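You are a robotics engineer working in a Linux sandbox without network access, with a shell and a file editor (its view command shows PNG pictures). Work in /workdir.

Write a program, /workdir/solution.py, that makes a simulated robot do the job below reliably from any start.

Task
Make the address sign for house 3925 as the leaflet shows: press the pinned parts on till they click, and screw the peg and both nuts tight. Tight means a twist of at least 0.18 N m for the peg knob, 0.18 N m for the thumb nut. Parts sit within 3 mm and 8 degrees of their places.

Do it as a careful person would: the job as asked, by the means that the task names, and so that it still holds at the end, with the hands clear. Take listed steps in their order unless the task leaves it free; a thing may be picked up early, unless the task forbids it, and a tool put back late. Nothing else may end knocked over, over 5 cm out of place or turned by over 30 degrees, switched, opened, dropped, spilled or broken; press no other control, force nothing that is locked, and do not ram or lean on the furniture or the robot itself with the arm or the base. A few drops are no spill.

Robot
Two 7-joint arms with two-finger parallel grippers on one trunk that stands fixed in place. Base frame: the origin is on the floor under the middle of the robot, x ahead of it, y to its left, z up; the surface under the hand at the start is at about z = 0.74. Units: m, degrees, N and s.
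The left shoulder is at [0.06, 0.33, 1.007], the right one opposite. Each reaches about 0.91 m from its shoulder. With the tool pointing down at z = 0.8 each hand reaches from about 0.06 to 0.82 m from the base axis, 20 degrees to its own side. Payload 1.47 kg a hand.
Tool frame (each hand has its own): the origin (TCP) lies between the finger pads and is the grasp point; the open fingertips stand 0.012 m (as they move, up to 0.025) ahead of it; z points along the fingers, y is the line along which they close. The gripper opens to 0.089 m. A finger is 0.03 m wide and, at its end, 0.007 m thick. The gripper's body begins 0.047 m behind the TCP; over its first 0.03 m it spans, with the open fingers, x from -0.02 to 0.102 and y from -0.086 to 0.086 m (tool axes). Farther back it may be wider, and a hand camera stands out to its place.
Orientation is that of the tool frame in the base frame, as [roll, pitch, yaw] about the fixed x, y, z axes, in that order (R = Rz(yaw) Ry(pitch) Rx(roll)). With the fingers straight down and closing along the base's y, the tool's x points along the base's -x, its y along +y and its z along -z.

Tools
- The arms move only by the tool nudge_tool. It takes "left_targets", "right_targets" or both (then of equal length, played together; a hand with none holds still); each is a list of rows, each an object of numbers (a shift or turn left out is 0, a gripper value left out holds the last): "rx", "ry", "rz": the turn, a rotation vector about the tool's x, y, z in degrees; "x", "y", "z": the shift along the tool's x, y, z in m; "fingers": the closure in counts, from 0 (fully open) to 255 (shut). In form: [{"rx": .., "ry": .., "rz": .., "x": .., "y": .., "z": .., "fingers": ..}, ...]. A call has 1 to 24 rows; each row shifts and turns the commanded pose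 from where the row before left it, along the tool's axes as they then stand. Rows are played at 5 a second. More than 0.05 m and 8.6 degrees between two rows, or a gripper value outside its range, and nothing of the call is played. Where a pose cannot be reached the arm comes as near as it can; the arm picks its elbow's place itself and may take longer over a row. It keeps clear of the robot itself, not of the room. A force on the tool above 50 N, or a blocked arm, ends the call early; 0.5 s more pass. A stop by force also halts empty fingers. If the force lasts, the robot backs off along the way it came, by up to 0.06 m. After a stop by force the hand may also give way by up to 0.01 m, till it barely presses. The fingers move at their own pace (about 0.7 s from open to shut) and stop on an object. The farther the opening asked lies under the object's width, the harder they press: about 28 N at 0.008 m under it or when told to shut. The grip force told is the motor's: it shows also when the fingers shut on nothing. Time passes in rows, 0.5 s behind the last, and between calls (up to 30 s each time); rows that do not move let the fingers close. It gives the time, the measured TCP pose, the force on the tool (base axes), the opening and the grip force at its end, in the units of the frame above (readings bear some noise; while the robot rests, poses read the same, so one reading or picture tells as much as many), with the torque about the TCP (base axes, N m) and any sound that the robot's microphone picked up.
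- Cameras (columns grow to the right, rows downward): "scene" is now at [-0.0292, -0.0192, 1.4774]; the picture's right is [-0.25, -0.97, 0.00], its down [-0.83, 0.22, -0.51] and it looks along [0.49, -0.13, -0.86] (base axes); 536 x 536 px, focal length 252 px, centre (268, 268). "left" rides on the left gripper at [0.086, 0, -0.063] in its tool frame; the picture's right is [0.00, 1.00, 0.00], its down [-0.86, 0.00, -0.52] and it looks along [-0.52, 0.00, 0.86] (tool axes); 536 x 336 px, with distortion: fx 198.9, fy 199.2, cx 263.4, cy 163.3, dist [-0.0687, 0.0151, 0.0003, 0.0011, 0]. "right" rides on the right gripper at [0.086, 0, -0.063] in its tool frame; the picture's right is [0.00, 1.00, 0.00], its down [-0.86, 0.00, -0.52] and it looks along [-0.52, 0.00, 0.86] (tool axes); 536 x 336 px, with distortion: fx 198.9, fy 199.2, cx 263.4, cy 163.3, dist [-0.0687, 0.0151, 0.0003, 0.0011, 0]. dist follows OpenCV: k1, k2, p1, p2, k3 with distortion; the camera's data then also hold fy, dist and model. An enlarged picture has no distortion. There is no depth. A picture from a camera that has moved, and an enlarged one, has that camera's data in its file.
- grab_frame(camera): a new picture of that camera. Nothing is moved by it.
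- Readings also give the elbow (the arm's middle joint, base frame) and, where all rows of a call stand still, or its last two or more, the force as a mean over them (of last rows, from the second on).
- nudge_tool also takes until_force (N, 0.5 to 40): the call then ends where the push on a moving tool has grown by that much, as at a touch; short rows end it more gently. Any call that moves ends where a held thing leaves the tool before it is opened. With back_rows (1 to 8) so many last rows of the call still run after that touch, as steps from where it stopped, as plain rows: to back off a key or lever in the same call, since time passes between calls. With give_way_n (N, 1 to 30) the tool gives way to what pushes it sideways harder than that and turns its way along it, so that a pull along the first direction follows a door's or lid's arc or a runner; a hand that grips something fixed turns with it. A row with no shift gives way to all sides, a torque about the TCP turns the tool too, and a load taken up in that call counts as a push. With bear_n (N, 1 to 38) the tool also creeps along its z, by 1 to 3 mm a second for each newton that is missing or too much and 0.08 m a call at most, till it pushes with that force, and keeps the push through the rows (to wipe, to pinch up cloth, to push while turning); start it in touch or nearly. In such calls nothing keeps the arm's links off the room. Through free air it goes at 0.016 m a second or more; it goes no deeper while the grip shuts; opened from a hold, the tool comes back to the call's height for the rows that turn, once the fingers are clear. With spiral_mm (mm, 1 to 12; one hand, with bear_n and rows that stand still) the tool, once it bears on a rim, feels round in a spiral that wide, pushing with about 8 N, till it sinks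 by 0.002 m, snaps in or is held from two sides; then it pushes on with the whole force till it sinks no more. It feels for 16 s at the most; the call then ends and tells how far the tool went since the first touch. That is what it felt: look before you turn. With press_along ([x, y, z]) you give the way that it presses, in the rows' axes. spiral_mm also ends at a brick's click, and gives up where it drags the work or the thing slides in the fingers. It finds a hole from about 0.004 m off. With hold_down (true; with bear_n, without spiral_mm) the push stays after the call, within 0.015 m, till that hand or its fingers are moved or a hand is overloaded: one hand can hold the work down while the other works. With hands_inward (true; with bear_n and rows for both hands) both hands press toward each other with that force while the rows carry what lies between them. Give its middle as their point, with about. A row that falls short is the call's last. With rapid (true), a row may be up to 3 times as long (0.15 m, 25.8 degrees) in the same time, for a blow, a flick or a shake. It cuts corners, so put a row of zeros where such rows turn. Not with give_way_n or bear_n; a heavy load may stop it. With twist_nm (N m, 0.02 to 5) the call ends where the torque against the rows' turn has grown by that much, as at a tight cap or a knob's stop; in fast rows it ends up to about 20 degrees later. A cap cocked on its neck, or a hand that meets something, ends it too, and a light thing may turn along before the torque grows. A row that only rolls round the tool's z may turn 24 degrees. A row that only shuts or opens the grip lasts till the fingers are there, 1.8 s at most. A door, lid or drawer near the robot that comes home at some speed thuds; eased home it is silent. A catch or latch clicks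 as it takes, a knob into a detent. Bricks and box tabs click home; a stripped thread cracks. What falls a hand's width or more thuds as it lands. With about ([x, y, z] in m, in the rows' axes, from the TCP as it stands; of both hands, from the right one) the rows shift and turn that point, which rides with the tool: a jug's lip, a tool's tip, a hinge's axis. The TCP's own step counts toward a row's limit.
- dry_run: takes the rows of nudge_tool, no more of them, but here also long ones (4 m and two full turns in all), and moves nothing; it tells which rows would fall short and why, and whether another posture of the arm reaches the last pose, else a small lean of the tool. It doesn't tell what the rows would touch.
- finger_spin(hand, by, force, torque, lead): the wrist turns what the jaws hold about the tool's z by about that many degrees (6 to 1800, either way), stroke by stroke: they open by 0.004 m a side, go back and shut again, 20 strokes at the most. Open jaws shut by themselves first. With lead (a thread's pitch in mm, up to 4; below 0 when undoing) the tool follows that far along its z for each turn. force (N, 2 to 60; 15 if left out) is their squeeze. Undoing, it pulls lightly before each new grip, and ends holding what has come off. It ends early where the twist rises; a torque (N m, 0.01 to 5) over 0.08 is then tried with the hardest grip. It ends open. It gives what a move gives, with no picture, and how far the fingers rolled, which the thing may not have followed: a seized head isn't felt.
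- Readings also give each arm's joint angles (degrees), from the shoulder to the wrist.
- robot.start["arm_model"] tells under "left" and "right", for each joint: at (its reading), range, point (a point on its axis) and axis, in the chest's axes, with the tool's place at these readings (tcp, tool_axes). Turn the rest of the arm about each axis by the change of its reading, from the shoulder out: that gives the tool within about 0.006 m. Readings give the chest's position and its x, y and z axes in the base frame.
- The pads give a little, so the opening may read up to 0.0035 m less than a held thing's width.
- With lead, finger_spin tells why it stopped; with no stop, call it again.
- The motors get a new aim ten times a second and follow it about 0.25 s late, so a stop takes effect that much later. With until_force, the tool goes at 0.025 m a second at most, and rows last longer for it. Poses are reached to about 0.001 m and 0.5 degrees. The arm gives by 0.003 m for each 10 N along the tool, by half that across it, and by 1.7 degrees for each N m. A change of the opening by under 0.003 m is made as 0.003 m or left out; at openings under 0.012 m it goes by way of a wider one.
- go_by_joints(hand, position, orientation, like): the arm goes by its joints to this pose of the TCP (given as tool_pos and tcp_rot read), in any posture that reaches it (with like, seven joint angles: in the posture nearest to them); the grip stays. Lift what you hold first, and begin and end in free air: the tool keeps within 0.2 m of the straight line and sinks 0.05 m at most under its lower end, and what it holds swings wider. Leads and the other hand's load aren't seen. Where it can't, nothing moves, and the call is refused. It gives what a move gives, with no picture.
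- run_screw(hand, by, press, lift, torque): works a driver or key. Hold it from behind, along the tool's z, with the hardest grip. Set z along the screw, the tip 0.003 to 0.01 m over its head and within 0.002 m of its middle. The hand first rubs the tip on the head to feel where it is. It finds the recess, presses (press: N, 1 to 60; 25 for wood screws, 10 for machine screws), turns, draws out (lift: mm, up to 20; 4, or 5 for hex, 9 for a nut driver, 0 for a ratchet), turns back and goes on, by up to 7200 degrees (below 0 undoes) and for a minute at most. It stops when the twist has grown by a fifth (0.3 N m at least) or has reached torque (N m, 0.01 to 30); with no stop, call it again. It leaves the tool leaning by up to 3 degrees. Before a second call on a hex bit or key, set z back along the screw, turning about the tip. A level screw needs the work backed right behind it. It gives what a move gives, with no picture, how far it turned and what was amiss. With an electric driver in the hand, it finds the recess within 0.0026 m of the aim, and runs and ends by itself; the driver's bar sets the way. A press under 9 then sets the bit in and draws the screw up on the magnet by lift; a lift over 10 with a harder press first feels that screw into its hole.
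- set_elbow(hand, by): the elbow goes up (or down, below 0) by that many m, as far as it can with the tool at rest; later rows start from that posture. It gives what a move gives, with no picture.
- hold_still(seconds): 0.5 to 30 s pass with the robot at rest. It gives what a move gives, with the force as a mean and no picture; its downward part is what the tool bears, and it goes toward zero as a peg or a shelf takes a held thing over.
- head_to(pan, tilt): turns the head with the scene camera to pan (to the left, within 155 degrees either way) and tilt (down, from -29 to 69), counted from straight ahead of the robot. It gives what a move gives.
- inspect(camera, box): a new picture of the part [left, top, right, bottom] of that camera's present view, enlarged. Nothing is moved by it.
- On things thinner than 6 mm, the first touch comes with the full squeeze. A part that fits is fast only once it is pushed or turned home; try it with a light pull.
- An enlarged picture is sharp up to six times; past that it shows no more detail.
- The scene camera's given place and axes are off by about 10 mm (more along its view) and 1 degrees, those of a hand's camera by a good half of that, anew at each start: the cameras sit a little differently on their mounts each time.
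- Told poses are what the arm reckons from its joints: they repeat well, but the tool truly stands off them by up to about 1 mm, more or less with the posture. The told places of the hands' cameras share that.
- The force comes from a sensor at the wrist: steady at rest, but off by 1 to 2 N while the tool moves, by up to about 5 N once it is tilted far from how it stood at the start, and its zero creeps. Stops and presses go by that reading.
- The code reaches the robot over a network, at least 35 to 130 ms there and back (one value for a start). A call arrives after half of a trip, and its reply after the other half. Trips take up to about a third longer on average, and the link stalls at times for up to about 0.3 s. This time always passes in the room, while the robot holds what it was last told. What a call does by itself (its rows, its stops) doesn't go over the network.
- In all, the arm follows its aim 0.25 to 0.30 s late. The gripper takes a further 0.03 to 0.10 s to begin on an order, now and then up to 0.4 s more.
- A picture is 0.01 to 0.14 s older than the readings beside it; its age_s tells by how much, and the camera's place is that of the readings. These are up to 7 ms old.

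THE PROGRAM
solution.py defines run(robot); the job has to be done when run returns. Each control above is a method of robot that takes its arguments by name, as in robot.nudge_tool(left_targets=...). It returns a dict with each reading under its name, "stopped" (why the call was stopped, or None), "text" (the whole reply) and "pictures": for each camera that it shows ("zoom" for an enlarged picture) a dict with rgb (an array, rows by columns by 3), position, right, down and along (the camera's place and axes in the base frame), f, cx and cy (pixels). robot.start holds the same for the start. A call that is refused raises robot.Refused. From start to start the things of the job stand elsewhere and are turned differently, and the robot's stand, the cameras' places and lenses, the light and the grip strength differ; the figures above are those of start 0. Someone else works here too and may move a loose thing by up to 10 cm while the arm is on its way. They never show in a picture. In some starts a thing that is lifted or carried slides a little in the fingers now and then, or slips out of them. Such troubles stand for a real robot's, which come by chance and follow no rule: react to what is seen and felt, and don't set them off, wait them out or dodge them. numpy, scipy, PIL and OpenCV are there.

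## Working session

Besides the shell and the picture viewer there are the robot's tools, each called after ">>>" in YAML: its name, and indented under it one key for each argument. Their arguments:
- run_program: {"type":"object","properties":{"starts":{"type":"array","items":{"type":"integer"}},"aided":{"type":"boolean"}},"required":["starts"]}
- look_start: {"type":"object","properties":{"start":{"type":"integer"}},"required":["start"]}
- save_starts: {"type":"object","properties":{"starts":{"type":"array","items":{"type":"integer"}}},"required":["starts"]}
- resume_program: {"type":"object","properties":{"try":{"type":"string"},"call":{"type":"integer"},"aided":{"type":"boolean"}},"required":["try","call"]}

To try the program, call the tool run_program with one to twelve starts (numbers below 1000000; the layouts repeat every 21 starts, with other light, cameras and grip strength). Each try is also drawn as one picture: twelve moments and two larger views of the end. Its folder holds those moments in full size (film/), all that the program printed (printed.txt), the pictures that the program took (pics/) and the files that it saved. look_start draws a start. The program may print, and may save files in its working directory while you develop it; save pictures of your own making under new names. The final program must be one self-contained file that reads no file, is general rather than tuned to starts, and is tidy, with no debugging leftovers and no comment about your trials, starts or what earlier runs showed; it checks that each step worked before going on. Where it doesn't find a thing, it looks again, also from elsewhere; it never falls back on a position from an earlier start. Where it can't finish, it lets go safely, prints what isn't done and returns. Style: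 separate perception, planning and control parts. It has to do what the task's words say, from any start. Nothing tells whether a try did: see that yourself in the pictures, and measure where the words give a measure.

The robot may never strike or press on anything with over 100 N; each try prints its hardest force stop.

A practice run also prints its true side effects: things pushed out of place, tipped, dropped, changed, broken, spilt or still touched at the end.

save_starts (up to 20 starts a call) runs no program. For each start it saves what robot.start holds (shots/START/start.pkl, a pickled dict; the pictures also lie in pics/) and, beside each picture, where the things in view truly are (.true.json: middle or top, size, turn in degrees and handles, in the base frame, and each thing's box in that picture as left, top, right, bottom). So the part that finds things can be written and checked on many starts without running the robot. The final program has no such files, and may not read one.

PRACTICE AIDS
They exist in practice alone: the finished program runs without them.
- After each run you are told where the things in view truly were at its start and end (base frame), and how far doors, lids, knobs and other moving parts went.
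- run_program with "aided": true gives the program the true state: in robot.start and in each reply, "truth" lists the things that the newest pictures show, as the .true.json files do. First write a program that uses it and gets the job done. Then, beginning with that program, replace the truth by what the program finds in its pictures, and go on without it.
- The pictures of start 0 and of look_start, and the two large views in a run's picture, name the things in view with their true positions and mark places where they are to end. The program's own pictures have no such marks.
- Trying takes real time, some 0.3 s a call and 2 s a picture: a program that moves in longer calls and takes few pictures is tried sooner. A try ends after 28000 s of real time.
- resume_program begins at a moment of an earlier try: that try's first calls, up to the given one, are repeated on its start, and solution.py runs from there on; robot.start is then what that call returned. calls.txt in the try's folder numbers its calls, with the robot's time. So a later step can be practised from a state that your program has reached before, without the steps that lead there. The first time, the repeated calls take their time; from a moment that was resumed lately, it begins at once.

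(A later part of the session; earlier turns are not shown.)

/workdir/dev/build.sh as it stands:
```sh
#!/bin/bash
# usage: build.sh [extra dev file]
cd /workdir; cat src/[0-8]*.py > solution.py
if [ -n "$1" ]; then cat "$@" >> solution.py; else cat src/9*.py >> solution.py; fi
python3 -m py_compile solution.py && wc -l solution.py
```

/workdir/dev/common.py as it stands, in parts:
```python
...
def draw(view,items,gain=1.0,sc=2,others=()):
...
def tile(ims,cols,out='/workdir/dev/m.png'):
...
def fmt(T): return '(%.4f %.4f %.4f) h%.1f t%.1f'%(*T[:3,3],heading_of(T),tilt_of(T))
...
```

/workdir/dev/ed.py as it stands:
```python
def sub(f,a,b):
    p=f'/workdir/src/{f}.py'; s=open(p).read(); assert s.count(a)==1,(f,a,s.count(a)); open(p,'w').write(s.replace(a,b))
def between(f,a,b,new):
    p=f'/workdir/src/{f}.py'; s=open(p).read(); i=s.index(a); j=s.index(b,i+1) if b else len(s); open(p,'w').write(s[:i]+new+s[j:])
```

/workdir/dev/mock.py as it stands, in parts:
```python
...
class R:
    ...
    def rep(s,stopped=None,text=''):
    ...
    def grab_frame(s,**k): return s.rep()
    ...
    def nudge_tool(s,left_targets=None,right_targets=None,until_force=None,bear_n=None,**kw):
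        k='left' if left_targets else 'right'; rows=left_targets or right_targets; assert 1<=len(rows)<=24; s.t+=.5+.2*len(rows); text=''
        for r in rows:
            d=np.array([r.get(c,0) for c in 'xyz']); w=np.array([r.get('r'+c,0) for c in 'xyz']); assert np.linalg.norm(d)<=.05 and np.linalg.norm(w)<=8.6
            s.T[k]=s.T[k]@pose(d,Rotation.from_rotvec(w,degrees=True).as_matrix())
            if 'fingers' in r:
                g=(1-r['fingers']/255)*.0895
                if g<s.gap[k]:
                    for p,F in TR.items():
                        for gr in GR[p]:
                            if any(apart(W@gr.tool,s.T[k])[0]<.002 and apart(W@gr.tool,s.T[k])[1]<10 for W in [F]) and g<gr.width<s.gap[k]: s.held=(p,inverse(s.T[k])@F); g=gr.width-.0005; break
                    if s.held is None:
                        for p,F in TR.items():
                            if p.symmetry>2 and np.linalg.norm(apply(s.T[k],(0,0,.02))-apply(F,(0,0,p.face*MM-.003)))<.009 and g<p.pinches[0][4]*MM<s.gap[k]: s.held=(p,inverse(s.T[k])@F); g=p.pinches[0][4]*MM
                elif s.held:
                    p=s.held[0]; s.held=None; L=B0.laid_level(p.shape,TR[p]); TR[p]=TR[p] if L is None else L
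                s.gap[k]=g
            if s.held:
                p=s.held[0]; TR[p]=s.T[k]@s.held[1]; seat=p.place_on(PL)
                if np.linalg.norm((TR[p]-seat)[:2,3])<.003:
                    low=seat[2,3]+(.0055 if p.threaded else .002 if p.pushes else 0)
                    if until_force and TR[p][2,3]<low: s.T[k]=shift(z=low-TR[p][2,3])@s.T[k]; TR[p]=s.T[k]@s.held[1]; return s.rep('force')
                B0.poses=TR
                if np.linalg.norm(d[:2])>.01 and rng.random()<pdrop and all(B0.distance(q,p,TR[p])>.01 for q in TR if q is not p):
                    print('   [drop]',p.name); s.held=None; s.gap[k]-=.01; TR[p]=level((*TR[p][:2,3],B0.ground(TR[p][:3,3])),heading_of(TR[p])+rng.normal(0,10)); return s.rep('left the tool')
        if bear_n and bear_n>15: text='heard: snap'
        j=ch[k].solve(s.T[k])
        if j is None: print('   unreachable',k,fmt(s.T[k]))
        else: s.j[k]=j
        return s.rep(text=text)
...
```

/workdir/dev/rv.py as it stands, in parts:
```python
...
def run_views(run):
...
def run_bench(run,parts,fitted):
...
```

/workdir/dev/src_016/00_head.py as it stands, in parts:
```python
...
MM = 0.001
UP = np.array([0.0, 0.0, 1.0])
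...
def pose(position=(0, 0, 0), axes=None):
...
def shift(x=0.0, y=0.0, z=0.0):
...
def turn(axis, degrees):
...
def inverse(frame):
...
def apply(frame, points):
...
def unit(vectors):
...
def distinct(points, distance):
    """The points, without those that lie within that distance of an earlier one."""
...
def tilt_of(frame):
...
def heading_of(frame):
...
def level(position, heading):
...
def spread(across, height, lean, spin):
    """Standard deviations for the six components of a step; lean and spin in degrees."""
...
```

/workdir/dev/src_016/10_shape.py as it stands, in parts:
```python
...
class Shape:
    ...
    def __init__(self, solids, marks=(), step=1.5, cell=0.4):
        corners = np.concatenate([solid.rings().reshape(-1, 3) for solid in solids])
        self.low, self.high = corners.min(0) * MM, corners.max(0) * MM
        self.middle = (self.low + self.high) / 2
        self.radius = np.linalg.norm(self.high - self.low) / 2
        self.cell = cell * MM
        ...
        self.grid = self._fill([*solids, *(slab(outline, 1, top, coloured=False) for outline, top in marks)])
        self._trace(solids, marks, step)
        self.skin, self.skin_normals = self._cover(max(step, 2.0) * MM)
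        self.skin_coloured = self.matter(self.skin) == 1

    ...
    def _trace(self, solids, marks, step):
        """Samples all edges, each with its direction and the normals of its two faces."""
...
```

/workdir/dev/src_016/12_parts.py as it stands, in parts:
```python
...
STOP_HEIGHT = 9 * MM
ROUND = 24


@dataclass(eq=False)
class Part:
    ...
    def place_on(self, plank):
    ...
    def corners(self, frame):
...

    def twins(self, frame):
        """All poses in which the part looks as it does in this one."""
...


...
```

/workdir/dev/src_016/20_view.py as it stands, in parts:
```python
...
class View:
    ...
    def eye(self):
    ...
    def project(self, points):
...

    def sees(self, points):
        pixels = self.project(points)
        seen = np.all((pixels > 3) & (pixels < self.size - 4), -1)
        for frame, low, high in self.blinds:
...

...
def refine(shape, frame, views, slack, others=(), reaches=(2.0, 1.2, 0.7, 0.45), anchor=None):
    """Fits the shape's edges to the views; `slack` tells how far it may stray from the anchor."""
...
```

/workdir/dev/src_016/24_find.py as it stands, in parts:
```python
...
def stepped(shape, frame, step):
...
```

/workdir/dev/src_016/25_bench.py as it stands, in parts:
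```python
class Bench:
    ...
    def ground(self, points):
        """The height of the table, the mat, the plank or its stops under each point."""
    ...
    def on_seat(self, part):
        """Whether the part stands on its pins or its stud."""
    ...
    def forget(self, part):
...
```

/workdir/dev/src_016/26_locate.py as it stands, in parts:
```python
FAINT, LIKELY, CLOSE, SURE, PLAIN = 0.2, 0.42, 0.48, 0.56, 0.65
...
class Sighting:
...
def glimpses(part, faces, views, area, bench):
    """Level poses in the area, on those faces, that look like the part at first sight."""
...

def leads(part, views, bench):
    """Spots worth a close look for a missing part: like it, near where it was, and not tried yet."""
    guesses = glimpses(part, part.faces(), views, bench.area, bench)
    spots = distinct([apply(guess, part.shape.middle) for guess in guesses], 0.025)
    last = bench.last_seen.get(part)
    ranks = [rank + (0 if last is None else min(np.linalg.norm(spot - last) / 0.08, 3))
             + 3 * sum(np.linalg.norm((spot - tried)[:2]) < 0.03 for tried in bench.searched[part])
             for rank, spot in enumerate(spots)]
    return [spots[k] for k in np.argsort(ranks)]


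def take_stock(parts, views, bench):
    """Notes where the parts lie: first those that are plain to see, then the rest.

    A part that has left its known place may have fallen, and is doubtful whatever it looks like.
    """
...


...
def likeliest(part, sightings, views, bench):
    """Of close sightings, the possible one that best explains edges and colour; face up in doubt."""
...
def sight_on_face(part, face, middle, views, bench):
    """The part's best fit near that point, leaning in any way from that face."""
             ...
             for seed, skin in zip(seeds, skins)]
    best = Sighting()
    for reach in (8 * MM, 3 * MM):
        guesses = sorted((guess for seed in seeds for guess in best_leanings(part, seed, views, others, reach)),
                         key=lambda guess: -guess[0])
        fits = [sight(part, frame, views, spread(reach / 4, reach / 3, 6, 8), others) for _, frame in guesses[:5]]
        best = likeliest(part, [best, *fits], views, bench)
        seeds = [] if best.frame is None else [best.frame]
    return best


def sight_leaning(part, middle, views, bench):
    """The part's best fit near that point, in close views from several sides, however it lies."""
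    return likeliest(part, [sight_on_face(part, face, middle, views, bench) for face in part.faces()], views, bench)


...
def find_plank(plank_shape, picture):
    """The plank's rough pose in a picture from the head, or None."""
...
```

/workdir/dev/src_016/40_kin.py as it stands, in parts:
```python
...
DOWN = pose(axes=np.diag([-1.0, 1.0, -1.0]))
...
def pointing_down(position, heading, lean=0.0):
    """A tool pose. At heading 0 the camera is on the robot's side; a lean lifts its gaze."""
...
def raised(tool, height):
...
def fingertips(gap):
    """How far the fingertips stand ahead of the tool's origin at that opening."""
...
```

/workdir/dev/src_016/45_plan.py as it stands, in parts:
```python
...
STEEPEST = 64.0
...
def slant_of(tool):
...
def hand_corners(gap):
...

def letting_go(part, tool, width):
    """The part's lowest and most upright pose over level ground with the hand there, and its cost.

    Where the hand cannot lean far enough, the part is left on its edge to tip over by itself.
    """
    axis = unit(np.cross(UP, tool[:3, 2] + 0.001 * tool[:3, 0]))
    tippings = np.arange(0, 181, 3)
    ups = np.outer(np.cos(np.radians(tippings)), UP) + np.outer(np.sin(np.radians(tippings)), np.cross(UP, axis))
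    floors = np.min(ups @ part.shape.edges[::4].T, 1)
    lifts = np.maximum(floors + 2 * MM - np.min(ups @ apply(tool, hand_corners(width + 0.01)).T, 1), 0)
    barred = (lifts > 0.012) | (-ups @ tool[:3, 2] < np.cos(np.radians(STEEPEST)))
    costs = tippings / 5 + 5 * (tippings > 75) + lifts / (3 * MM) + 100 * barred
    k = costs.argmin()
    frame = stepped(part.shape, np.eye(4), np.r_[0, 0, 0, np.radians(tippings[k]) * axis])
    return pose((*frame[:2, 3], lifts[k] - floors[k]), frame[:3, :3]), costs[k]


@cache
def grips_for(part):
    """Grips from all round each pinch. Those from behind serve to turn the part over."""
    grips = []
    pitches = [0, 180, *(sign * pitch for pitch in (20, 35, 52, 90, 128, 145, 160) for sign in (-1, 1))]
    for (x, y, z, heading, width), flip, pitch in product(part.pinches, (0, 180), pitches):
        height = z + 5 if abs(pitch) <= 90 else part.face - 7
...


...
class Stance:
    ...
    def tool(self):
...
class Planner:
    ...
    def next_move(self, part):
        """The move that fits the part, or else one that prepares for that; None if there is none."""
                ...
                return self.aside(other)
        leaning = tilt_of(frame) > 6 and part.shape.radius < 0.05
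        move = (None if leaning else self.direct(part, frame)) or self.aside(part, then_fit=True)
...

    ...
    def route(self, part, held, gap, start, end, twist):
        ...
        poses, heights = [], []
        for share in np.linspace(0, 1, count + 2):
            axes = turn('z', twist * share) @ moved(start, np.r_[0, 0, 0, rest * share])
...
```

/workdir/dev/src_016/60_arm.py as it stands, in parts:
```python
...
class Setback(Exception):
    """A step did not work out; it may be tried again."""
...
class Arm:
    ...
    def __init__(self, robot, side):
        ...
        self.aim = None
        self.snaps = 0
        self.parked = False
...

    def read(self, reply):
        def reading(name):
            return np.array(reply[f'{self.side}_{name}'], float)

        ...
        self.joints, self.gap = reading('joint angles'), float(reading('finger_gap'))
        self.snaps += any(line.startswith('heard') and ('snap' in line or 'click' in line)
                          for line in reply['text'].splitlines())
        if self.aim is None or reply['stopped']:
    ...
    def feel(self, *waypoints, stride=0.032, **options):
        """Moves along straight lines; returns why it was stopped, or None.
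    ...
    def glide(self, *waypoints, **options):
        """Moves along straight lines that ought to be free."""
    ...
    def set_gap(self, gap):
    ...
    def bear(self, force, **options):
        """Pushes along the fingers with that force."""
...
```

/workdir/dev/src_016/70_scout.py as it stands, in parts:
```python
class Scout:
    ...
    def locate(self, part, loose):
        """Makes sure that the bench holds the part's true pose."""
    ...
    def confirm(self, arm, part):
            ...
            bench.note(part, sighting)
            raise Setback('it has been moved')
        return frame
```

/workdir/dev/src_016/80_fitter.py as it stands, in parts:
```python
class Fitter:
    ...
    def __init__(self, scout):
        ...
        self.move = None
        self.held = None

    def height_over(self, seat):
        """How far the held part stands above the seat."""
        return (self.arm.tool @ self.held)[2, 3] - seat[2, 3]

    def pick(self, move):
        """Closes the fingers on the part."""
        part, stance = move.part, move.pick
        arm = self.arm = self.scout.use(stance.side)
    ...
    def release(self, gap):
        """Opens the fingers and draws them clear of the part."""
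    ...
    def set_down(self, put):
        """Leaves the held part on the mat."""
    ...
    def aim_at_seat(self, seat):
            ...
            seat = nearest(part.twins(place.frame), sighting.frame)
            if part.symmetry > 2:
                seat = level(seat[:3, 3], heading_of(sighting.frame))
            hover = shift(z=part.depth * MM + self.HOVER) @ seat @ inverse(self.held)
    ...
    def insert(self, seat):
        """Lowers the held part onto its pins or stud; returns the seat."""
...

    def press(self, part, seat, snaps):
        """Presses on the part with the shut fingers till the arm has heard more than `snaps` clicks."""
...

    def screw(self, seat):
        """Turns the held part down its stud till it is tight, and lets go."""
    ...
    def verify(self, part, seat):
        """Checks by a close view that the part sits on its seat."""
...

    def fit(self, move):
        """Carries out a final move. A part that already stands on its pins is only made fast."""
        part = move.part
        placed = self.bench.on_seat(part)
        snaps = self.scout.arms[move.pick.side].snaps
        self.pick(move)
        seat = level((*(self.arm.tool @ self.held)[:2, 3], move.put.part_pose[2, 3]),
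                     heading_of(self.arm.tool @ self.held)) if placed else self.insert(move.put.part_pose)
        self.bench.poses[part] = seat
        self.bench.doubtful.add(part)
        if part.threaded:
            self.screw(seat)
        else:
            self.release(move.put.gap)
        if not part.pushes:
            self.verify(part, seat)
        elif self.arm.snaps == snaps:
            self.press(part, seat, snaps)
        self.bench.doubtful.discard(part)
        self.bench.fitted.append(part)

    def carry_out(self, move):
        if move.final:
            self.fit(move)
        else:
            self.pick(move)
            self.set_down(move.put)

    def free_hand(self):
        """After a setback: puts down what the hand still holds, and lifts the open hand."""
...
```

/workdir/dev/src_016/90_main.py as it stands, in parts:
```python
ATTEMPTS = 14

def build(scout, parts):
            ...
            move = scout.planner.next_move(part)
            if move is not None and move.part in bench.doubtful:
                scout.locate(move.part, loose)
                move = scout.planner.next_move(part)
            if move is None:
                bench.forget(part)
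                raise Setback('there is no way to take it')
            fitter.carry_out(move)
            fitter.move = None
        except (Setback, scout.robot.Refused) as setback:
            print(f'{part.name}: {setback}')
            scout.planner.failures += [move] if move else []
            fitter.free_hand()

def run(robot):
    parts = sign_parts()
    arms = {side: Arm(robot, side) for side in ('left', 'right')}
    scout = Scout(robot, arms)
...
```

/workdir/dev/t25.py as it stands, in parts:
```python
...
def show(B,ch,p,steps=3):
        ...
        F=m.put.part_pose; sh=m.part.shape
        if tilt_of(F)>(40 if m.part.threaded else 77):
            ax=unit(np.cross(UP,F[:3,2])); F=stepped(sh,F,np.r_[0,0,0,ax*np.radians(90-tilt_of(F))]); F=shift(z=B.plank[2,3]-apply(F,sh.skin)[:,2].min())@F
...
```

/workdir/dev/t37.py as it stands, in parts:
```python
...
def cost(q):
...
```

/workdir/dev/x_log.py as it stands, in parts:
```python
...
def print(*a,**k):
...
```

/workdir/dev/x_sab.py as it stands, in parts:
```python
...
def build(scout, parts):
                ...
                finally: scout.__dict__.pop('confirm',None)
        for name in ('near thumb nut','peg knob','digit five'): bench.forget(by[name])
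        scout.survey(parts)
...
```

```bash
cd /workdir/dev; export OMP_NUM_THREADS=1; python3 - <<'E'
from ed import *
sub('10_shape','''        self._trace(solids, marks, step)
''','''        self.centroid = self.origin + self.cell * np.argwhere(self.grid).mean(0)[::-1]
        self._trace(solids, marks, step)
''')
between('45_plan','def letting_go(','@cache\ndef grips_for','''def letting_go(part, tool, width):
    """The part's best pose over level ground for the hand to let it go there, and its cost.

    It should tip onto its underside from there. Where the hand cannot lean far enough for that,
    the part is stood on its side, from which another grip can right it.
    """
    axis = unit(np.cross(UP, tool[:3, 2] + 0.001 * tool[:3, 0]))
    tippings = np.arange(0, 181, 3)
    ups = np.outer(np.cos(np.radians(tippings)), UP) + np.outer(np.sin(np.radians(tippings)), np.cross(UP, axis))
    floors = np.min(ups @ part.shape.edges[::4].T, 1)
    rising = np.diff(ups @ part.shape.centroid - floors, append=1) > 0
    balance = tippings[np.argmin(rising)]
    side = tippings[np.argmax(rising & (tippings > balance))]
    lifts = np.maximum(floors + 2 * MM - np.min(ups @ apply(tool, hand_corners(width + 0.01)).T, 1), 0)
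    barred = (lifts > 0.012) | (-ups @ tool[:3, 2] < np.cos(np.radians(STEEPEST)))
    costs = 100 * barred + np.where(tippings < 0.85 * balance, tippings / 5 + lifts / (3 * MM),
                                    18 + np.abs(tippings - side) / 3 + lifts / MM)
    k = costs.argmin()
    frame = stepped(part.shape, np.eye(4), np.r_[0, 0, 0, np.radians(tippings[k]) * axis])
    return pose((*frame[:2, 3], lifts[k] - floors[k]), frame[:3, :3]), costs[k]


''')
sub('12_parts','''    def twins(self''','''    def sides(self):
        """The part standing on each of its four sides, if it is small and not round."""
        shape = self.shape
        if self.symmetry > 2 or shape.radius > SMALL:
            return []
        return [shift(z=half) @ turn(axis, way) @ shift(*-shape.middle)
                for axis, half in zip('yx', shape.high - shape.middle) for way in (-90, 90)]

    def twins(self''')
sub('12_parts','ROUND = 24\n','ROUND = 24\nSMALL = 0.05\n')
sub('26_locate','part.shape.radius < 0.05','part.shape.radius < SMALL')
sub('45_plan','part.shape.radius < 0.05','part.shape.radius < SMALL')
sub('26_locate','guesses = glimpses(part, part.faces(), views, bench.area, bench)','guesses = glimpses(part, part.faces() + part.sides(), views, bench.area, bench)')
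sub('26_locate','''    return likeliest(part, [sight_on_face(part, face, middle, views, bench) for face in part.faces()], views, bench)
''','''    best = Sighting()
    for faces in (part.faces(), part.sides()):
        if best.confidence < PLAIN:
            sightings = [sight_on_face(part, face, middle, views, bench) for face in faces]
            best = likeliest(part, [best, *sightings], views, bench)
    return best
''')
sub('70_scout',"raise Setback('it has been moved')","raise Setback('it does not lie as it seemed to')")
E
cat > t40.py <<'E'
from rv import *
for p in parts: print(p.name,'%.0f'%(p.shape.radius*1000),(p.shape.centroid*1000).round(1),len(p.sides()))
for n in ('yellow daisy','digit five','peg knob','far thumb nut'):
    p=by[n]; seen=set()
    for g in grips_for(p):
        key=round(slant_of(g.tool))
        if key not in seen or True:
            seen.add((key,round(tilt_of(g.loose)),round(1000*apply(g.loose,p.shape.edges)[:,2].min()),round(g.cost)))
    best={}
    for k in seen:
        if isinstance(k,tuple) and (k[0] not in best or k[3]<best[k[0]][2]): best[k[0]]=k[1:]
    print(n,sorted(best.items()))
V=run_views('016_start3'); B=run_bench('016_start3',parts,9); p=by['digit five']
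B.poses[by['peg knob']]=level((.407,.121,.7485),0)
for k in (56,69,82):
    t=time.time(); print([(s*1000).round().tolist() for s in leads(p,V[k:k+4],B)[:5]],time.time()-t)
B.poses.pop(by['peg knob']); p=by['peg knob']; print('peg',[(s*1000).round().tolist() for s in leads(p,V[56:60],B)[:5]])
E
timeout 550 python3 t40.py
```

```text
planter frame 90 [-0.  -7.1 20.8] 0
lower slat 77 [ 0.  -0.   4.4] 0
upper slat 77 [ 0.  -0.   4.4] 0
yellow daisy 31 [-0. -0.  5.] 0
orange daisy 31 [-0. -0.  5.] 0
pink daisy 31 [-0. -0.  5.] 0
digit three 38 [ 4.1 -0.4  5.4] 4
digit nine 38 [1.7 0.7 5.4] 4
digit two 38 [ 1.7 -2.7  5.4] 4
digit five 38 [0.5 1.8 5.4] 4
lantern 52 [-0.   6.7  9.1] 0
peg knob 24 [-0.   0.  19.8] 0
hanger batten 81 [0.1 0.5 5. ] 0
near thumb nut 20 [-0.   0.   9.7] 0
far thumb nut 20 [-0.   0.   9.7] 0
yellow daisy [(0, (0, 0, 1)), (20, (0, 3, 4)), (35, (0, 0, 7)), (52, (0, 0, 7)), (90, (27, 1, 16)), (128, (66, -1, 33)), (145, (90, 0, 43)), (160, (96, 0, 48)), (180, (138, 0, 77))]
digit five [(0, (0, 0, 1)), (20, (3, 2, 4)), (35, (6, 1, 6)), (52, (0, 0, 7)), (90, (27, 0, 16)), (128, (66, 0, 33)), (145, (90, 0, 43)), (160, (96, 0, 48)), (180, (129, 0, 71))]
peg knob [(0, (0, 0, 1)), (20, (0, 0, 2)), (35, (0, 0, 2)), (52, (0, 0, 3)), (90, (75, 0, 40)), (128, (75, 0, 44)), (145, (84, 0, 51)), (160, (96, 0, 60)), (180, (138, 0, 88))]
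far thumb nut [(0, (0, 0, 1)), (20, (0, 2, 3)), (35, (0, 1, 5)), (52, (0, 0, 7)), (90, (27, 0, 18)), (128, (90, 0, 44)), (145, (90, 0, 45)), (160, (96, 0, 50)), (180, (138, 0, 78))]
[[628.0, -180.0, 798.0], [642.0, -82.0, 798.0], [390.0, 162.0, 786.0], [412.0, 200.0, 786.0], [546.0, -398.0, 788.0]] 17.35617709159851
[[330.0, 154.0, 771.0], [334.0, 24.0, 771.0], [628.0, -184.0, 798.0], [408.0, 192.0, 786.0], [428.0, 228.0, 786.0]] 17.574184894561768
[[704.0, -280.0, 790.0], [640.0, -82.0, 798.0], [390.0, 162.0, 786.0], [628.0, -180.0, 798.0], [494.0, 10.0, 786.0]] 17.695199251174927
peg [[410.0, 119.0, 771.0], [492.0, 151.0, 771.0], [626.0, 9.0, 783.0], [497.0, 17.0, 767.0], [628.0, -97.0, 783.0]]
```

```bash
cd /workdir/dev; export OMP_NUM_THREADS=1; python3 - <<'E'
from ed import *
sub('12_parts','SMALL = 0.05\n','SMALL = 0.055\n')
between('26_locate','def leads(','def take_stock(','''def leads(part, views, bench):
    """Spots worth a close look for a missing part: like it, near where it was, and not tried yet."""
    spots = [apply(guess, part.shape.middle) for guess in glimpses(part, part.faces(), views, bench.area, bench)]
    last = bench.last_seen.get(part)
    if last is not None:
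        spots.insert(2, np.r_[last[:2], bench.ground(last) + part.shape.middle[2]])
    spots = distinct(spots, 0.025)
    ranks = [rank + (0 if last is None else min(np.linalg.norm((spot - last)[:2]) / 0.08, 3))
             + 3 * sum(np.linalg.norm((spot - tried)[:2]) < 0.03 for tried in bench.searched[part])
             for rank, spot in enumerate(spots)]
    return [spots[k] for k in np.argsort(ranks)]


''')
s=open('x_sab.py').read()
s=s.replace("for name in ('near thumb nut','peg knob','digit five'): bench.forget(by[name])","for name in ('near thumb nut','peg knob','digit five'): bench.doubtful.discard(by[name]); bench.forget(by[name])")
open('x_sab.py','w').write(s)
s=open('mock.py').read()
s=s.replace("        if bear_n and bear_n>15","        if until_force==4 and s.gap[k]<.002: return s.rep('force')\n        if bear_n and bear_n>15")
open('mock.py','w').write(s)
s=open('t25.py').read().replace("(40 if m.part.threaded else 77)","(20 if m.part.name=='peg knob' else 55 if m.part.threaded else 72)")
open('t25.py','w').write(s)
E
cat > t41.py <<'E'
from rv import *
V=run_views('016_start3'); B=run_bench('016_start3',parts,9); p=by['digit five']
vs=[V[k] for k in (58,59,71,72,84,85) if V[k].sees(np.array([.494,.036,.775]))]; print([v.n for v in vs]); t=time.time()
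s=sight_leaning(p,np.array([.485,.035,.765]),vs[:4],B); print(s.confidence,s.frame is not None and (fmt(s.frame),apply(s.frame,p.shape.middle)),time.time()-t)
ims=[]
for v in vs[:4]:
    im=draw(v,[(p.shape,s.frame)],sc=4,gain=1.3); x,y=np.maximum((v.project(apply(s.frame,p.shape.middle))*4-200).astype(int),0); ims.append(im[y:y+400,x:x+400])
tile(ims,4)
E
(timeout 500 python3 t25.py 3 "digit five" peg far yellow lantern > o1.txt 2>&1 &); timeout 400 python3 t41.py; sleep 45; cat o1.txt
```

```text
[58, 59, 71, 72, 84, 85]
0.553615657012934 ('(0.4994 0.0362 0.7742) h2.9 t89.6', array([0.4939, 0.0363, 0.7752])) 65.68136739730835
3 digit five
   digit five aside right cost 57.4 slant 35/55 (0.4601 0.0463 0.7656) h0.0 t180.0 -> (0.4890 -0.0100 0.7867) h-0.0 t90.0 drop 0.3 tw 138 26 3s
   digit five aside right cost 15.6 slant 38/52 (0.4890 -0.0100 0.7864) h-0.0 t90.0 -> (0.4890 -0.0445 0.7553) h-0.0 t0.0 drop 0.4 tw 0 15 4s
   digit five final right cost 3.3 slant 0/0 (0.4890 -0.0445 0.7548) h-0.0 t0.0 -> (0.6249 -0.2286 0.7668) h-0.0 t0.0 drop 11.9 tw 0 3 3s
3 peg
   peg knob aside right cost 10.2 slant 23/52 (0.3580 0.0604 0.7627) h20.2 t75.0 -> (0.4200 0.0756 0.7551) h-0.0 t0.0 drop 0.2 tw -20 13 7s
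   peg knob final left cost 2.8 slant 0/0 (0.4200 0.0756 0.7548) h-0.0 t0.0 -> (0.6251 0.1184 0.7729) h-0.0 t0.0 drop 18.1 tw -0 7 3s
3 far
   far thumb nut aside right cost 61.5 slant 20/64 (0.5159 0.1408 0.7724) h0.0 t180.0 -> (0.4824 0.1600 0.7693) h120.0 t96.0 drop 0.0 tw -170 22 7s
   far thumb nut aside right cost 19.5 slant 38/40 (0.4824 0.1600 0.7678) h120.0 t90.0 -> (0.4885 0.1565 0.7597) h120.0 t12.0 drop 3.3 tw 0 9 5s
   far thumb nut final left cost 2.9 slant 0/0 (0.4901 0.1555 0.7548) h120.0 t0.0 -> (0.6772 0.1624 0.7769) h120.0 t0.0 drop 22.1 tw 0 9 2s
3 yellow
   yellow daisy aside right cost 53.3 slant 52/62 (0.4867 -0.5176 0.7688) h0.0 t180.0 -> (0.4896 -0.4910 0.7786) h-0.0 t66.0 drop 3.8 tw 213 14 8s
   yellow daisy final right cost 3.3 slant 0/0 (0.4897 -0.4845 0.7548) h-0.0 t0.0 -> (0.5758 -0.3115 0.7668) h-0.0 t0.0 drop 11.9 tw 0 8 3s
3 lantern
   lantern aside left cost 47.1 slant 0/0 (0.5016 0.2396 0.7744) h0.0 t180.0 -> (0.4902 0.2545 0.7749) h0.0 t180.0 drop 0.4 tw -142 8 3s
   lantern aside left cost 46.4 slant 0/0 (0.4902 0.2545 0.7744) h-0.0 t180.0 -> (0.4902 0.2545 0.7749) h0.0 t180.0 drop 0.4 tw 0 0 3s
   lantern aside left cost 46.4 slant 0/0 (0.4902 0.2545 0.7744) h-0.0 t180.0 -> (0.4902 0.2545 0.7749) h0.0 t180.0 drop 0.4 tw 0 0 3s
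   lantern aside left cost 46.4 slant 0/0 (0.4902 0.2545 0.7744) h-0.0 t180.0 -> (0.4902 0.2545 0.7749) h0.0 t180.0 drop 0.4 tw 0 0 3s
```

View /workdir/dev/m.png

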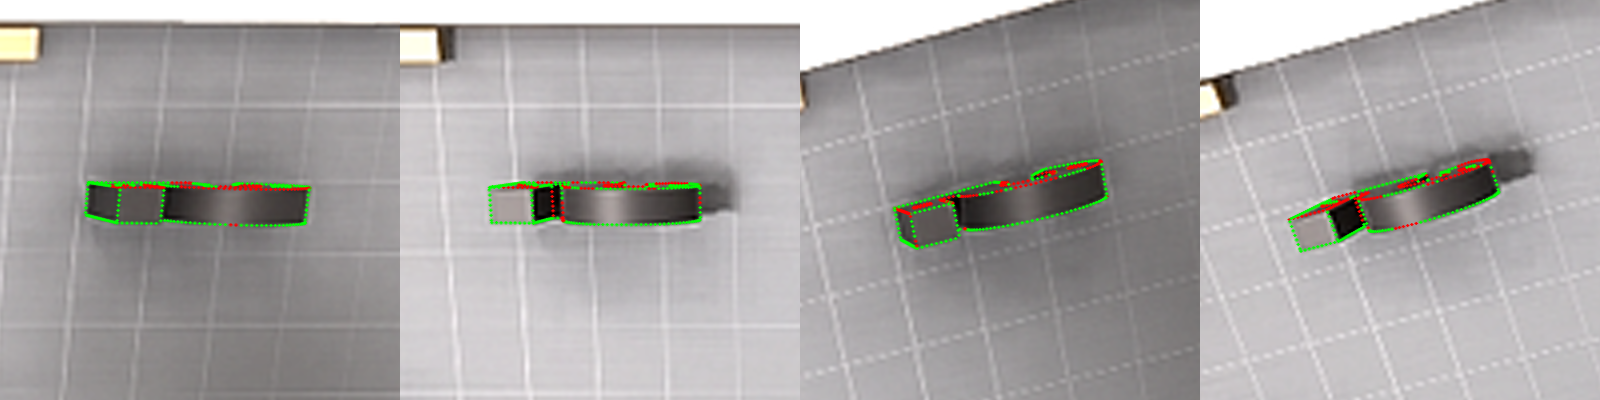

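```bash
cd /workdir/dev; export OMP_NUM_THREADS=1; python3 - <<'E'
from ed import *
sub('45_plan','side = tippings[np.argmax(rising & (tippings > balance))]','side = min(tippings[np.argmax(rising & (tippings > balance))], 90)')
E
timeout 300 python3 t25.py 3 lantern "digit nine"; ./build.sh; cd ..; awk 'length>120 {print FILENAME": "FNR": "length": "$0}' src/*.py; python3 -m pyflakes solution.py 2>&1 | head; python3 - <<'E'
import ast,re
s=open('/workdir/solution.py').read(); t=ast.parse(s)
names=set()
for n in ast.walk(t):
    if isinstance(n,(ast.FunctionDef,ast.ClassDef)): names.add(n.name)
    if isinstance(n,ast.Attribute) and isinstance(n.ctx,ast.Store): names.add(n.attr)
    if isinstance(n,ast.alias): names.add(n.asname or n.name)
for n in t.body:
    if isinstance(n,ast.Assign):
        for x in ast.walk(n.targets[0]):
            if isinstance(x,ast.Name): names.add(x.id)
print('used once:',[n for n in names if len(re.findall(r'\b'+re.escape(n)+r'\b',s))<2])
print('longest:',sorted(((n.end_lineno-n.lineno,n.name) for n in ast.walk(t) if isinstance(n,ast.FunctionDef)),reverse=True)[:6])
print('no doc:',[n.name for n in ast.walk(t) if isinstance(n,(ast.FunctionDef,ast.ClassDef)) and not ast.get_docstring(n) and n.end_lineno-n.lineno>6])
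print([l for l in s.split('\n') if '#' in l and '====' not in l])
E
```

```text
3 lantern
   lantern aside left cost 51.1 slant 52/62 (0.5016 0.2396 0.7744) h0.0 t180.0 -> (0.4902 0.2188 0.8209) h-0.0 t66.0 drop 7.3 tw -142 16 4s
   lantern final left cost 3.2 slant 0/0 (0.4902 0.2166 0.7548) h-0.0 t0.0 -> (0.6251 0.0634 0.7669) h-0.0 t0.0 drop 12.1 tw 0 8 1s
3 digit nine
   digit nine aside right cost 58.1 slant 35/55 (0.4848 -0.2305 0.7656) h0.0 t180.0 -> (0.4898 -0.2390 0.7866) h-0.0 t90.0 drop 0.0 tw -180 14 5s
   digit nine aside right cost 15.8 slant 38/52 (0.4898 -0.2390 0.7865) h-0.0 t90.0 -> (0.4898 -0.2445 0.7552) h-0.0 t0.0 drop 0.4 tw 0 12 4s
   digit nine final right cost 3.3 slant 0/0 (0.4898 -0.2445 0.7548) h-0.0 t0.0 -> (0.6250 -0.0806 0.7669) h-0.0 t0.0 drop 12.0 tw 0 7 2s
2071 solution.py
src/26_locate.py: 178: 122:         base = refine(part.base.shape, part.base.place_on(plank), [view], spread(MM, 0.5 * MM, 0.3, 0.5), others, reaches)
src/45_plan.py: 241: 122:         count = int(max(np.linalg.norm((end - start)[:2, 3]) / 0.03, (abs(twist) + np.degrees(np.linalg.norm(rest))) / 8))
src/70_scout.py: 28: 125:             self.bench.plank = find_plank(self.bench.plank_shape, self.robot.grab_frame(camera='scene')['pictures']['scene'])
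src/80_fitter.py: 57: 121:         arm.glide(arm.aim @ shift(z=-(part.corners(frame)[:, 2].max() - tips[2] + 0.008) / -arm.aim[2, 2]), stride=0.015)
python3.13: No module named pyflakes
used once: ['run']
longest: [(43, '_trace'), (27, 'aim_at_seat'), (24, 'take_stock'), (24, 'confirm'), (24, 'build'), (23, 'sign_parts')]
no doc: ['digit_shapes', 'run', '__init__', '_fill', '__init__', 'sees', '__init__', '__init__', 'read', 'along_ring']
['# Geometry', '# The kit: shapes of the parts and their places on the plank', '# Perception', "# Each colour as (red and blue against the mat's grey, range of its depth, tolerance).", '# Planning', '# Control']
```

```bash
cd /workdir; grep -n -i -A14 'lantern' runs/013_start3/printed.txt | cut -c1-200 | head -60; ls runs/00[1-4]_start*/ runs/00[1-4]_start*/pics | head -60
```

```text
1:16 ['lantern ornament', 'hanger batten', 'planter frame', 'planter slat', 'planter slat', 'digit five', 'digit three', 'digit two', 'digit nine', 'wooden daisy', 'wooden daisy', 'wooden daisy', 'peg
2-left plank (625.7 -124.5 755.1) h0.2 t0.0
3-touch (580.9 -4.7 791.1) h0.0 t179.9 [ 0.2 -0.1  0. ] left joints allow a turn about the tool's z of: [230.0, -170.0] | stopped in row 12 (left hand): the force on the tool changed by as much as was
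4-   rest (580.9 -4.7 791.1) h0.0 t179.9 [0.1 0.  0.2] -> plank z 754.6
5-touch (579.8 -4.7 791.0) h0.0 t179.9 [-0.6  0.5  2. ] left joints allow a turn about the tool's z of: [230.0, -170.0] | stopped in row 5 (left hand): the force on the tool changed by as much as was 
6-   rest (579.8 -4.7 791.1) h0.0 t179.9 [-0.4  0.1  1.2] -> plank z 754.6
7-right plank (624.2 -124.5 754.7) h0.2 t0.0
8-touch (579.3 -244.8 791.1) h0.1 t179.8 [0.4 0.2 0.1] right joints allow a turn about the tool's z of: [200.0, -220.0] | stopped in row 11 (right hand): the force on the tool changed by as much as wa
9-   rest (579.3 -244.8 791.1) h0.1 t179.8 [0.4 0.  0.1] -> plank z 754.6
10-touch (579.7 -244.3 791.0) h37.0 t179.7 [-0.1  0.   0. ] right joints allow a turn about the tool's z of: [200.0, -220.0] | stopped in row 4 (right hand): the force on the tool changed by as much a
11-   rest (579.8 -244.3 791.0) h37.0 t179.7 [ 0.   0.  -0.2] -> plank z 754.5
12-== planter frame right
13- pre (603.0 -570.0 755.0) h124.0 t0.0 -> (602.8 -569.7 755.3) h124.2 t0.1 0.75
14- down None [ 0.1  0.2  0.   3.8  1.4 -2.2]
15- gap 7.9 sq 27.2 [ 0.1 -0.2  0.5]
--
132:== lantern left
133- pre (524.7 240.0 755.0) h38.0 t0.0 -> (525.6 239.3 755.4) h37.9 t0.4 0.81
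134- down None [ 0.  -0.2 -0.2  1.4  2.   1.9]
135- gap 38.2 sq 25.2 [0.1 0.  0.4]
136- held change (-0.4 0.6 0.2) h0.0 t0.2 0.83  seat change (-0.0 -0.1 -0.2) h0.0 t0.0
137-   above (-0.3 -0.5 15.7) h0.2 t0.1 [ 0.1  0.  -0.1] gap 38.2 
138-   touch (0.6 -0.3 0.9) h0.2 t0.2 [ 1.  -0.2  0.6] gap 38.2 left joints allow a turn about the tool's z of: [130.0, -260.0] | stopped in row 9 (left hand): the force on the tool changed by as much
139-   bear 10 (0.9 -0.5 0.5) h0.2 t0.3 [-2.2  1.8  8.7] gap 38.2 left joints allow a turn about the tool's z of: [140.0, -260.0]
140-   bear 20 (1.8 -1.0 0.4) h0.2 t0.3 [-6.5  3.1 18.5] gap 38.2 left joints allow a turn about the tool's z of: [140.0, -260.0]
141-   bear 30 (2.2 -1.3 -0.1) h0.1 t0.2 [-11.    6.2  29.5] gap 38.2 left joints allow a turn about the tool's z of: [140.0, -260.0]
142-   bear 38 (2.7 -1.4 -0.2) h0.1 t0.2 [-15.2   8.8  37.8] gap 38.2 left joints allow a turn about the tool's z of: [140.0, -260.0]
143- after (0.1 -0.5 -0.0) h-0.7 t2.1 0.43 t 462.9
144-== peg knob left
145- pre (374.0 60.0 755.0) h-94.0 t0.0 -> (374.9 59.9 755.0) h-93.9 t0.2 0.84
146- down None [-0.5 -0.   0.2 -2.1 -2.3 -0.3]
runs/002_start0/:
board.png
calls.txt
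film
film.png
leaf.png
leaf1.png
leaf2.png
leaf3.png
leaf4.png
pics
printed.txt
solution.py

runs/002_start0/pics:
000_left.json
000_left.png
000_right.json
000_right.png
000_scene.json
000_scene.png
001_zoom.json
001_zoom.png
002_zoom.json
002_zoom.png
003_zoom.json
003_zoom.png
004_zoom.json
004_zoom.png
005_zoom.json
005_zoom.png
006_zoom.json
006_zoom.png

runs/003_start0/:
calls.txt
film
film.png
leaf.pkl
leaf.png
pics
printed.txt
solution.py
z00.pkl
z00.png
z01.pkl
z01.png
z02.pkl
z02.png
z03.pkl
z03.png
z10.pkl
z10.png
z11.pkl
z11.png
z12.pkl
z12.png
z13.pkl
z13.png
z20.pkl
```

```bash
cd /workdir/dev; export OMP_NUM_THREADS=1; python3 - <<'E'
from ed import *
sub('26_locate','''        base = refine(part.base.shape, part.base.place_on(plank), [view], spread(MM, 0.5 * MM, 0.3, 0.5), others, reaches)
''','''        slack = spread(MM, 0.5 * MM, 0.3, 0.5)
        base = refine(part.base.shape, part.base.place_on(plank), [view], slack, others, reaches)
''')
sub('45_plan','''        count = int(max(np.linalg.norm((end - start)[:2, 3]) / 0.03, (abs(twist) + np.degrees(np.linalg.norm(rest))) / 8))
''','''        length, angle = np.linalg.norm((end - start)[:2, 3]), abs(twist) + np.degrees(np.linalg.norm(rest))
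''')
sub('45_plan','np.linspace(0, 1, count + 2)','np.linspace(0, 1, int(max(length / 0.03, angle / 8)) + 2)')
sub('70_scout','''            self.bench.plank = find_plank(self.bench.plank_shape, self.robot.grab_frame(camera='scene')['pictures']['scene'])
''','''            picture = self.robot.grab_frame(camera='scene')['pictures']['scene']
            self.bench.plank = find_plank(self.bench.plank_shape, picture)
''')
sub('80_fitter','''        arm.glide(arm.aim @ shift(z=-(part.corners(frame)[:, 2].max() - tips[2] + 0.008) / -arm.aim[2, 2]), stride=0.015)
''','''        rise = part.corners(frame)[:, 2].max() + 8 * MM - tips[2]
        arm.glide(arm.aim @ shift(z=rise / arm.aim[2, 2]), stride=0.015)
''')
sub('80_fitter','''            if part.symmetry > 2:
                seat = level''','''            if part.symmetry == ROUND:
                seat = level''')
sub('80_fitter','''        self.held = None

    def height_over''','''        self.held = None
        self.clicks_before = {}

    def has_clicked(self, part):
        """Whether a click has been heard since this was first asked about the part."""
        clicks = sum(arm.clicks for arm in self.scout.arms.values())
        return clicks > self.clicks_before.setdefault(part, clicks)

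    def height_over''')
between('80_fitter','    def press(','    def screw(','''    def press(self, part, seat):
        """Presses on the part with the shut fingers till it clicks."""
        arm = self.arm
        heading = heading_of(arm.aim @ inverse(DOWN))
        clear = part.corners(seat)[:, 2].max() + 8 * MM + fingertips(0)
        arm.set_gap(0)
        for push, forces in zip([*part.pushes, part.pushes[0]], [(22, 38), (38,), (38,), (38,)]):
            tool = pointing_down(apply(seat, np.array(push) * MM) + fingertips(0) * UP, heading)
            arm.glide(raised(tool, clear), shift(z=6 * MM) @ tool, stride=0.015)
            touched = arm.feel(shift(z=-6 * MM) @ tool, stride=3 * MM, until_force=4)
            for force in forces:
                if touched and not self.has_clicked(part):
                    arm.bear(force)
            arm.glide(raised(arm.aim, clear), stride=0.015)
            if self.has_clicked(part):
                return
        raise Setback('it does not click')

''')
between('80_fitter','    def fit(','    def carry_out(','''    def fit(self, move):
        """Carries out a final move. A part that already stands on its pins is only made fast."""
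        part, seat = move.part, move.put.part_pose
        placed = self.bench.on_seat(part)
        if not placed or part not in self.clicks_before:
            self.clicks_before[part] = self.clicks()
        self.pick(move)
        if placed:
            frame = self.arm.tool @ self.held
            seat = level((*frame[:2, 3], seat[2, 3]), heading_of(frame))
        else:
            seat = self.insert(seat)
        self.bench.poses[part] = seat
        self.bench.doubtful.add(part)
        if part.threaded:
            self.screw(seat)
        else:
            self.release(move.put.gap)
        if not part.pushes:
            self.verify(part, seat)
        elif not self.has_clicked(part):
            self.press(part, seat)
        self.bench.doubtful.discard(part)
        self.bench.fitted.append(part)

''')
between('80_fitter','    def has_clicked(','    def height_over(','''    def clicks(self):
        return sum(arm.clicks for arm in self.scout.arms.values())

    def has_clicked(self, part):
        """Whether a click has been heard since the part was taken to its seat."""
        return self.clicks() > self.clicks_before[part]

''')
sub('60_arm','self.snaps = 0','self.clicks = 0')
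sub('60_arm','''        self.snaps += any(line.startswith('heard') and ('snap' in line or 'click' in line)
                          for line''','''        self.clicks += any(line.startswith('heard') and ('snap' in line or 'click' in line)
                           for line''')
sub('60_arm','''    def read(self, reply):
''','''    def read(self, reply):
        """Takes this arm's readings from a reply, and returns the reply."""
''')
sub('20_view','''    def sees(self, points):
''','''    def sees(self, points):
        """Which of the points lie in the picture and not behind a blind."""
''')
sub('90_main','''            if move is not None and move.part in bench.doubtful:
                scout.locate(move.part, loose)
                move = scout.planner.next_move(part)
            if move is None:
                bench.forget(part)
                raise Setback('there is no way to take it')
            fitter.carry_out(move)
            fitter.move = None
''','''            if move is None:
                bench.forget(part)
                raise Setback('there is no way to take it')
            if move.part in bench.doubtful:
                scout.locate(move.part, loose)
            else:
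                fitter.carry_out(move)
''')
sub('80_fitter','''    def carry_out(self, move):
        if move.final:
            self.fit(move)
        else:
            self.pick(move)
            self.set_down(move.put)
''','''    def carry_out(self, move):
        if move.final:
            self.fit(move)
        else:
            self.pick(move)
            self.set_down(move.put)
        self.move = None
''')
sub('90_main','ATTEMPTS = 14','ATTEMPTS = 16')
sub('90_main','''def run(robot):
''','''def run(robot):
    """Makes the sign, moves both hands clear and tells what is not done."""
''')
E
grep -n snaps ../src/*.py x_*.py mock.py; for a in "5 0.1" "13 0.25"; do timeout 270 python3 mock.py $a 2>&1 | tail -8; done
```

```text
far thumb nut: it was not found
far thumb nut: it was not found
far thumb nut: it was not found
far thumb nut: it was not found
far thumb nut: it was not found
far thumb nut: it was not found
Not done: far thumb nut.
time 1943 calls 1218 [2, 2, 2, 2, 2, 2, 2, 2, 2, 2, 0, 0, 0, 1, 104]
far thumb nut: it was not found
far thumb nut: it was not found
far thumb nut: it was not found
far thumb nut: it was not found
far thumb nut: it was not found
far thumb nut: it was not found
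Not done: far thumb nut.
time 2176 calls 1405 [2, 2, 2, 2, 2, 2, 2, 2, 2, 2, 0, 1, 0, 1, 104]
```

```bash
cd /workdir/dev; export OMP_NUM_THREADS=1; sed -n '1,19p;58,200p' mock.py; timeout 250 python3 mock.py 5 0.1 2>&1 | uniq -c | tail -22
```

```text
import sys
from t18 import *
exec(compile(open('/workdir/src/90_main.py').read(),'90_main','exec'),globals())
import common
G=common.__dict__
exec(compile(open('/workdir/src/90_main.py').read(),'90_main','exec'),G)
s=int(sys.argv[1]); pdrop=float(sys.argv[2]); rng=np.random.default_rng(s)
B0,ch=bench_for(s); PL=level(B0.plank[:3,3],heading_of(B0.plank)); B0.plank=PL; TR=dict(B0.poses); st=pickle.load(open(f'/workdir/shots/{s}/start.pkl','rb'))
class R:
    class Refused(Exception): pass
    def __init__(s):
        s.start=st; s.T={k:pose(st[k+'_tool_pos'],Rotation.from_euler('xyz',st[k+'_tcp_rot'],degrees=True).as_matrix()) for k in ch}; s.gap={k:.0888 for k in ch}; s.j={k:np.array(st[k+'_joint angles']) for k in ch}; s.held=None; s.t=0; s.n=0
    def rep(s,stopped=None,text=''):
        r={'stopped':stopped,'text':text,'time':s.t}; s.n+=1
        for k in ch:
            r[k+'_tool_pos']=s.T[k][:3,3]; r[k+'_tcp_rot']=Rotation.from_matrix(s.T[k][:3,:3]).as_euler('xyz',degrees=True); r[k+'_finger_gap']=s.gap[k]; r[k+'_joint angles']=s.j[k]
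        pic=dict(st['pictures']['left']); pic['rgb']=pic['rgb'][:16,:16]; r['pictures']={'zoom':pic,'scene':pic}; return r
    def hold_still(s,seconds): s.t+=seconds; return s.rep()
    def head_to(s,**k): return s.rep()
def near(shape,F,lim=.02):
    c=[(np.linalg.norm(apply(T,shape.middle)-apply(F,shape.middle)),p) for p,T in TR.items() if p.shape is shape]
    d,p=min(c,key=lambda x:x[0]); return nearest(p.twins(TR[p]),F) if d<lim else None
def m_refine(shape,F,*a,**k):
    if shape.radius>.2: return PL
    T=near(shape,F); return F if T is None else T
def m_search(p,views,area,bench):
    out=[]
    for q,T in TR.items():
        if q.shape is p.shape and q.colour==p.colour and np.all(T[:2,3]>area[0]) and np.all(T[:2,3]<area[1]) and bench.is_free(p,T):
            lv=bench.laid_level(p.shape,T) is not None and tilt_of(T)<4; out.append(Sighting(T,.6 if lv else .35,lv))
    return sorted(out,key=lambda x:-x.confidence)
def m_leaning(p,mid,views,bench):
    T=near(p.shape,shift(*mid)@shift(*-p.shape.middle),.03); return Sighting() if T is None else Sighting(T,.7)
G.update(leads=lambda p,v,b:[apply(T,p.shape.middle) for q,T in TR.items() if q.shape is p.shape and q.colour==p.colour and not b.is_other(p,T)],sign_parts=lambda:parts,find_plank=lambda *a:PL.copy(),calibrate=lambda *a:(PL.copy(),np.eye(4)),mat_grey=lambda *a:np.zeros(3),refine=m_refine,home_in=lambda p,F,*a:m_refine(p.shape,F),search=m_search,sight_leaning=m_leaning,
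  edge_share=lambda shape,F,*a:(.8 if shape.radius>.2 or near(shape,F,.004) is not None else .1,100),
  sight=lambda p,F,views,slack,others=(),is_level=False:Sighting(m_refine(p.shape,F),.8 if near(p.shape,F) is not None else .1,is_level))
r=R(); G['run'](r); print('time %.0f calls %d'%(r.t,r.n),[round(np.linalg.norm(min(((TR[q]-p.place_on(PL))[:3,3] for q in parts if q.shape is p.shape),key=np.linalg.norm))*1000) for p in parts])
      1    [drop] planter frame
      1 planter frame: it is not in the fingers
      1    [drop] planter frame
      1 planter frame: it is not in the fingers
      1    [drop] orange daisy
      1 orange daisy: it is not in the fingers
      1    [drop] orange daisy
      1 orange daisy: it is not in the fingers
      1    [drop] digit five
      1 digit five: it is not in the fingers
      1    [drop] lantern
      1 lantern: it is not in the fingers
      1    [drop] hanger batten
      1 hanger batten: it is not in the fingers
      1    [drop] far thumb nut
      1 near thumb nut: it is not in the fingers
      5 near thumb nut: it does not sit on its seat
      1 near thumb nut: there is no way to take it
     16 far thumb nut: it was not found
      1 Not done: far thumb nut.
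      1 time 1943 calls 1218 [2, 2, 2, 2, 2, 2, 2, 2, 2, 2, 0, 0, 0, 1, 104]
```

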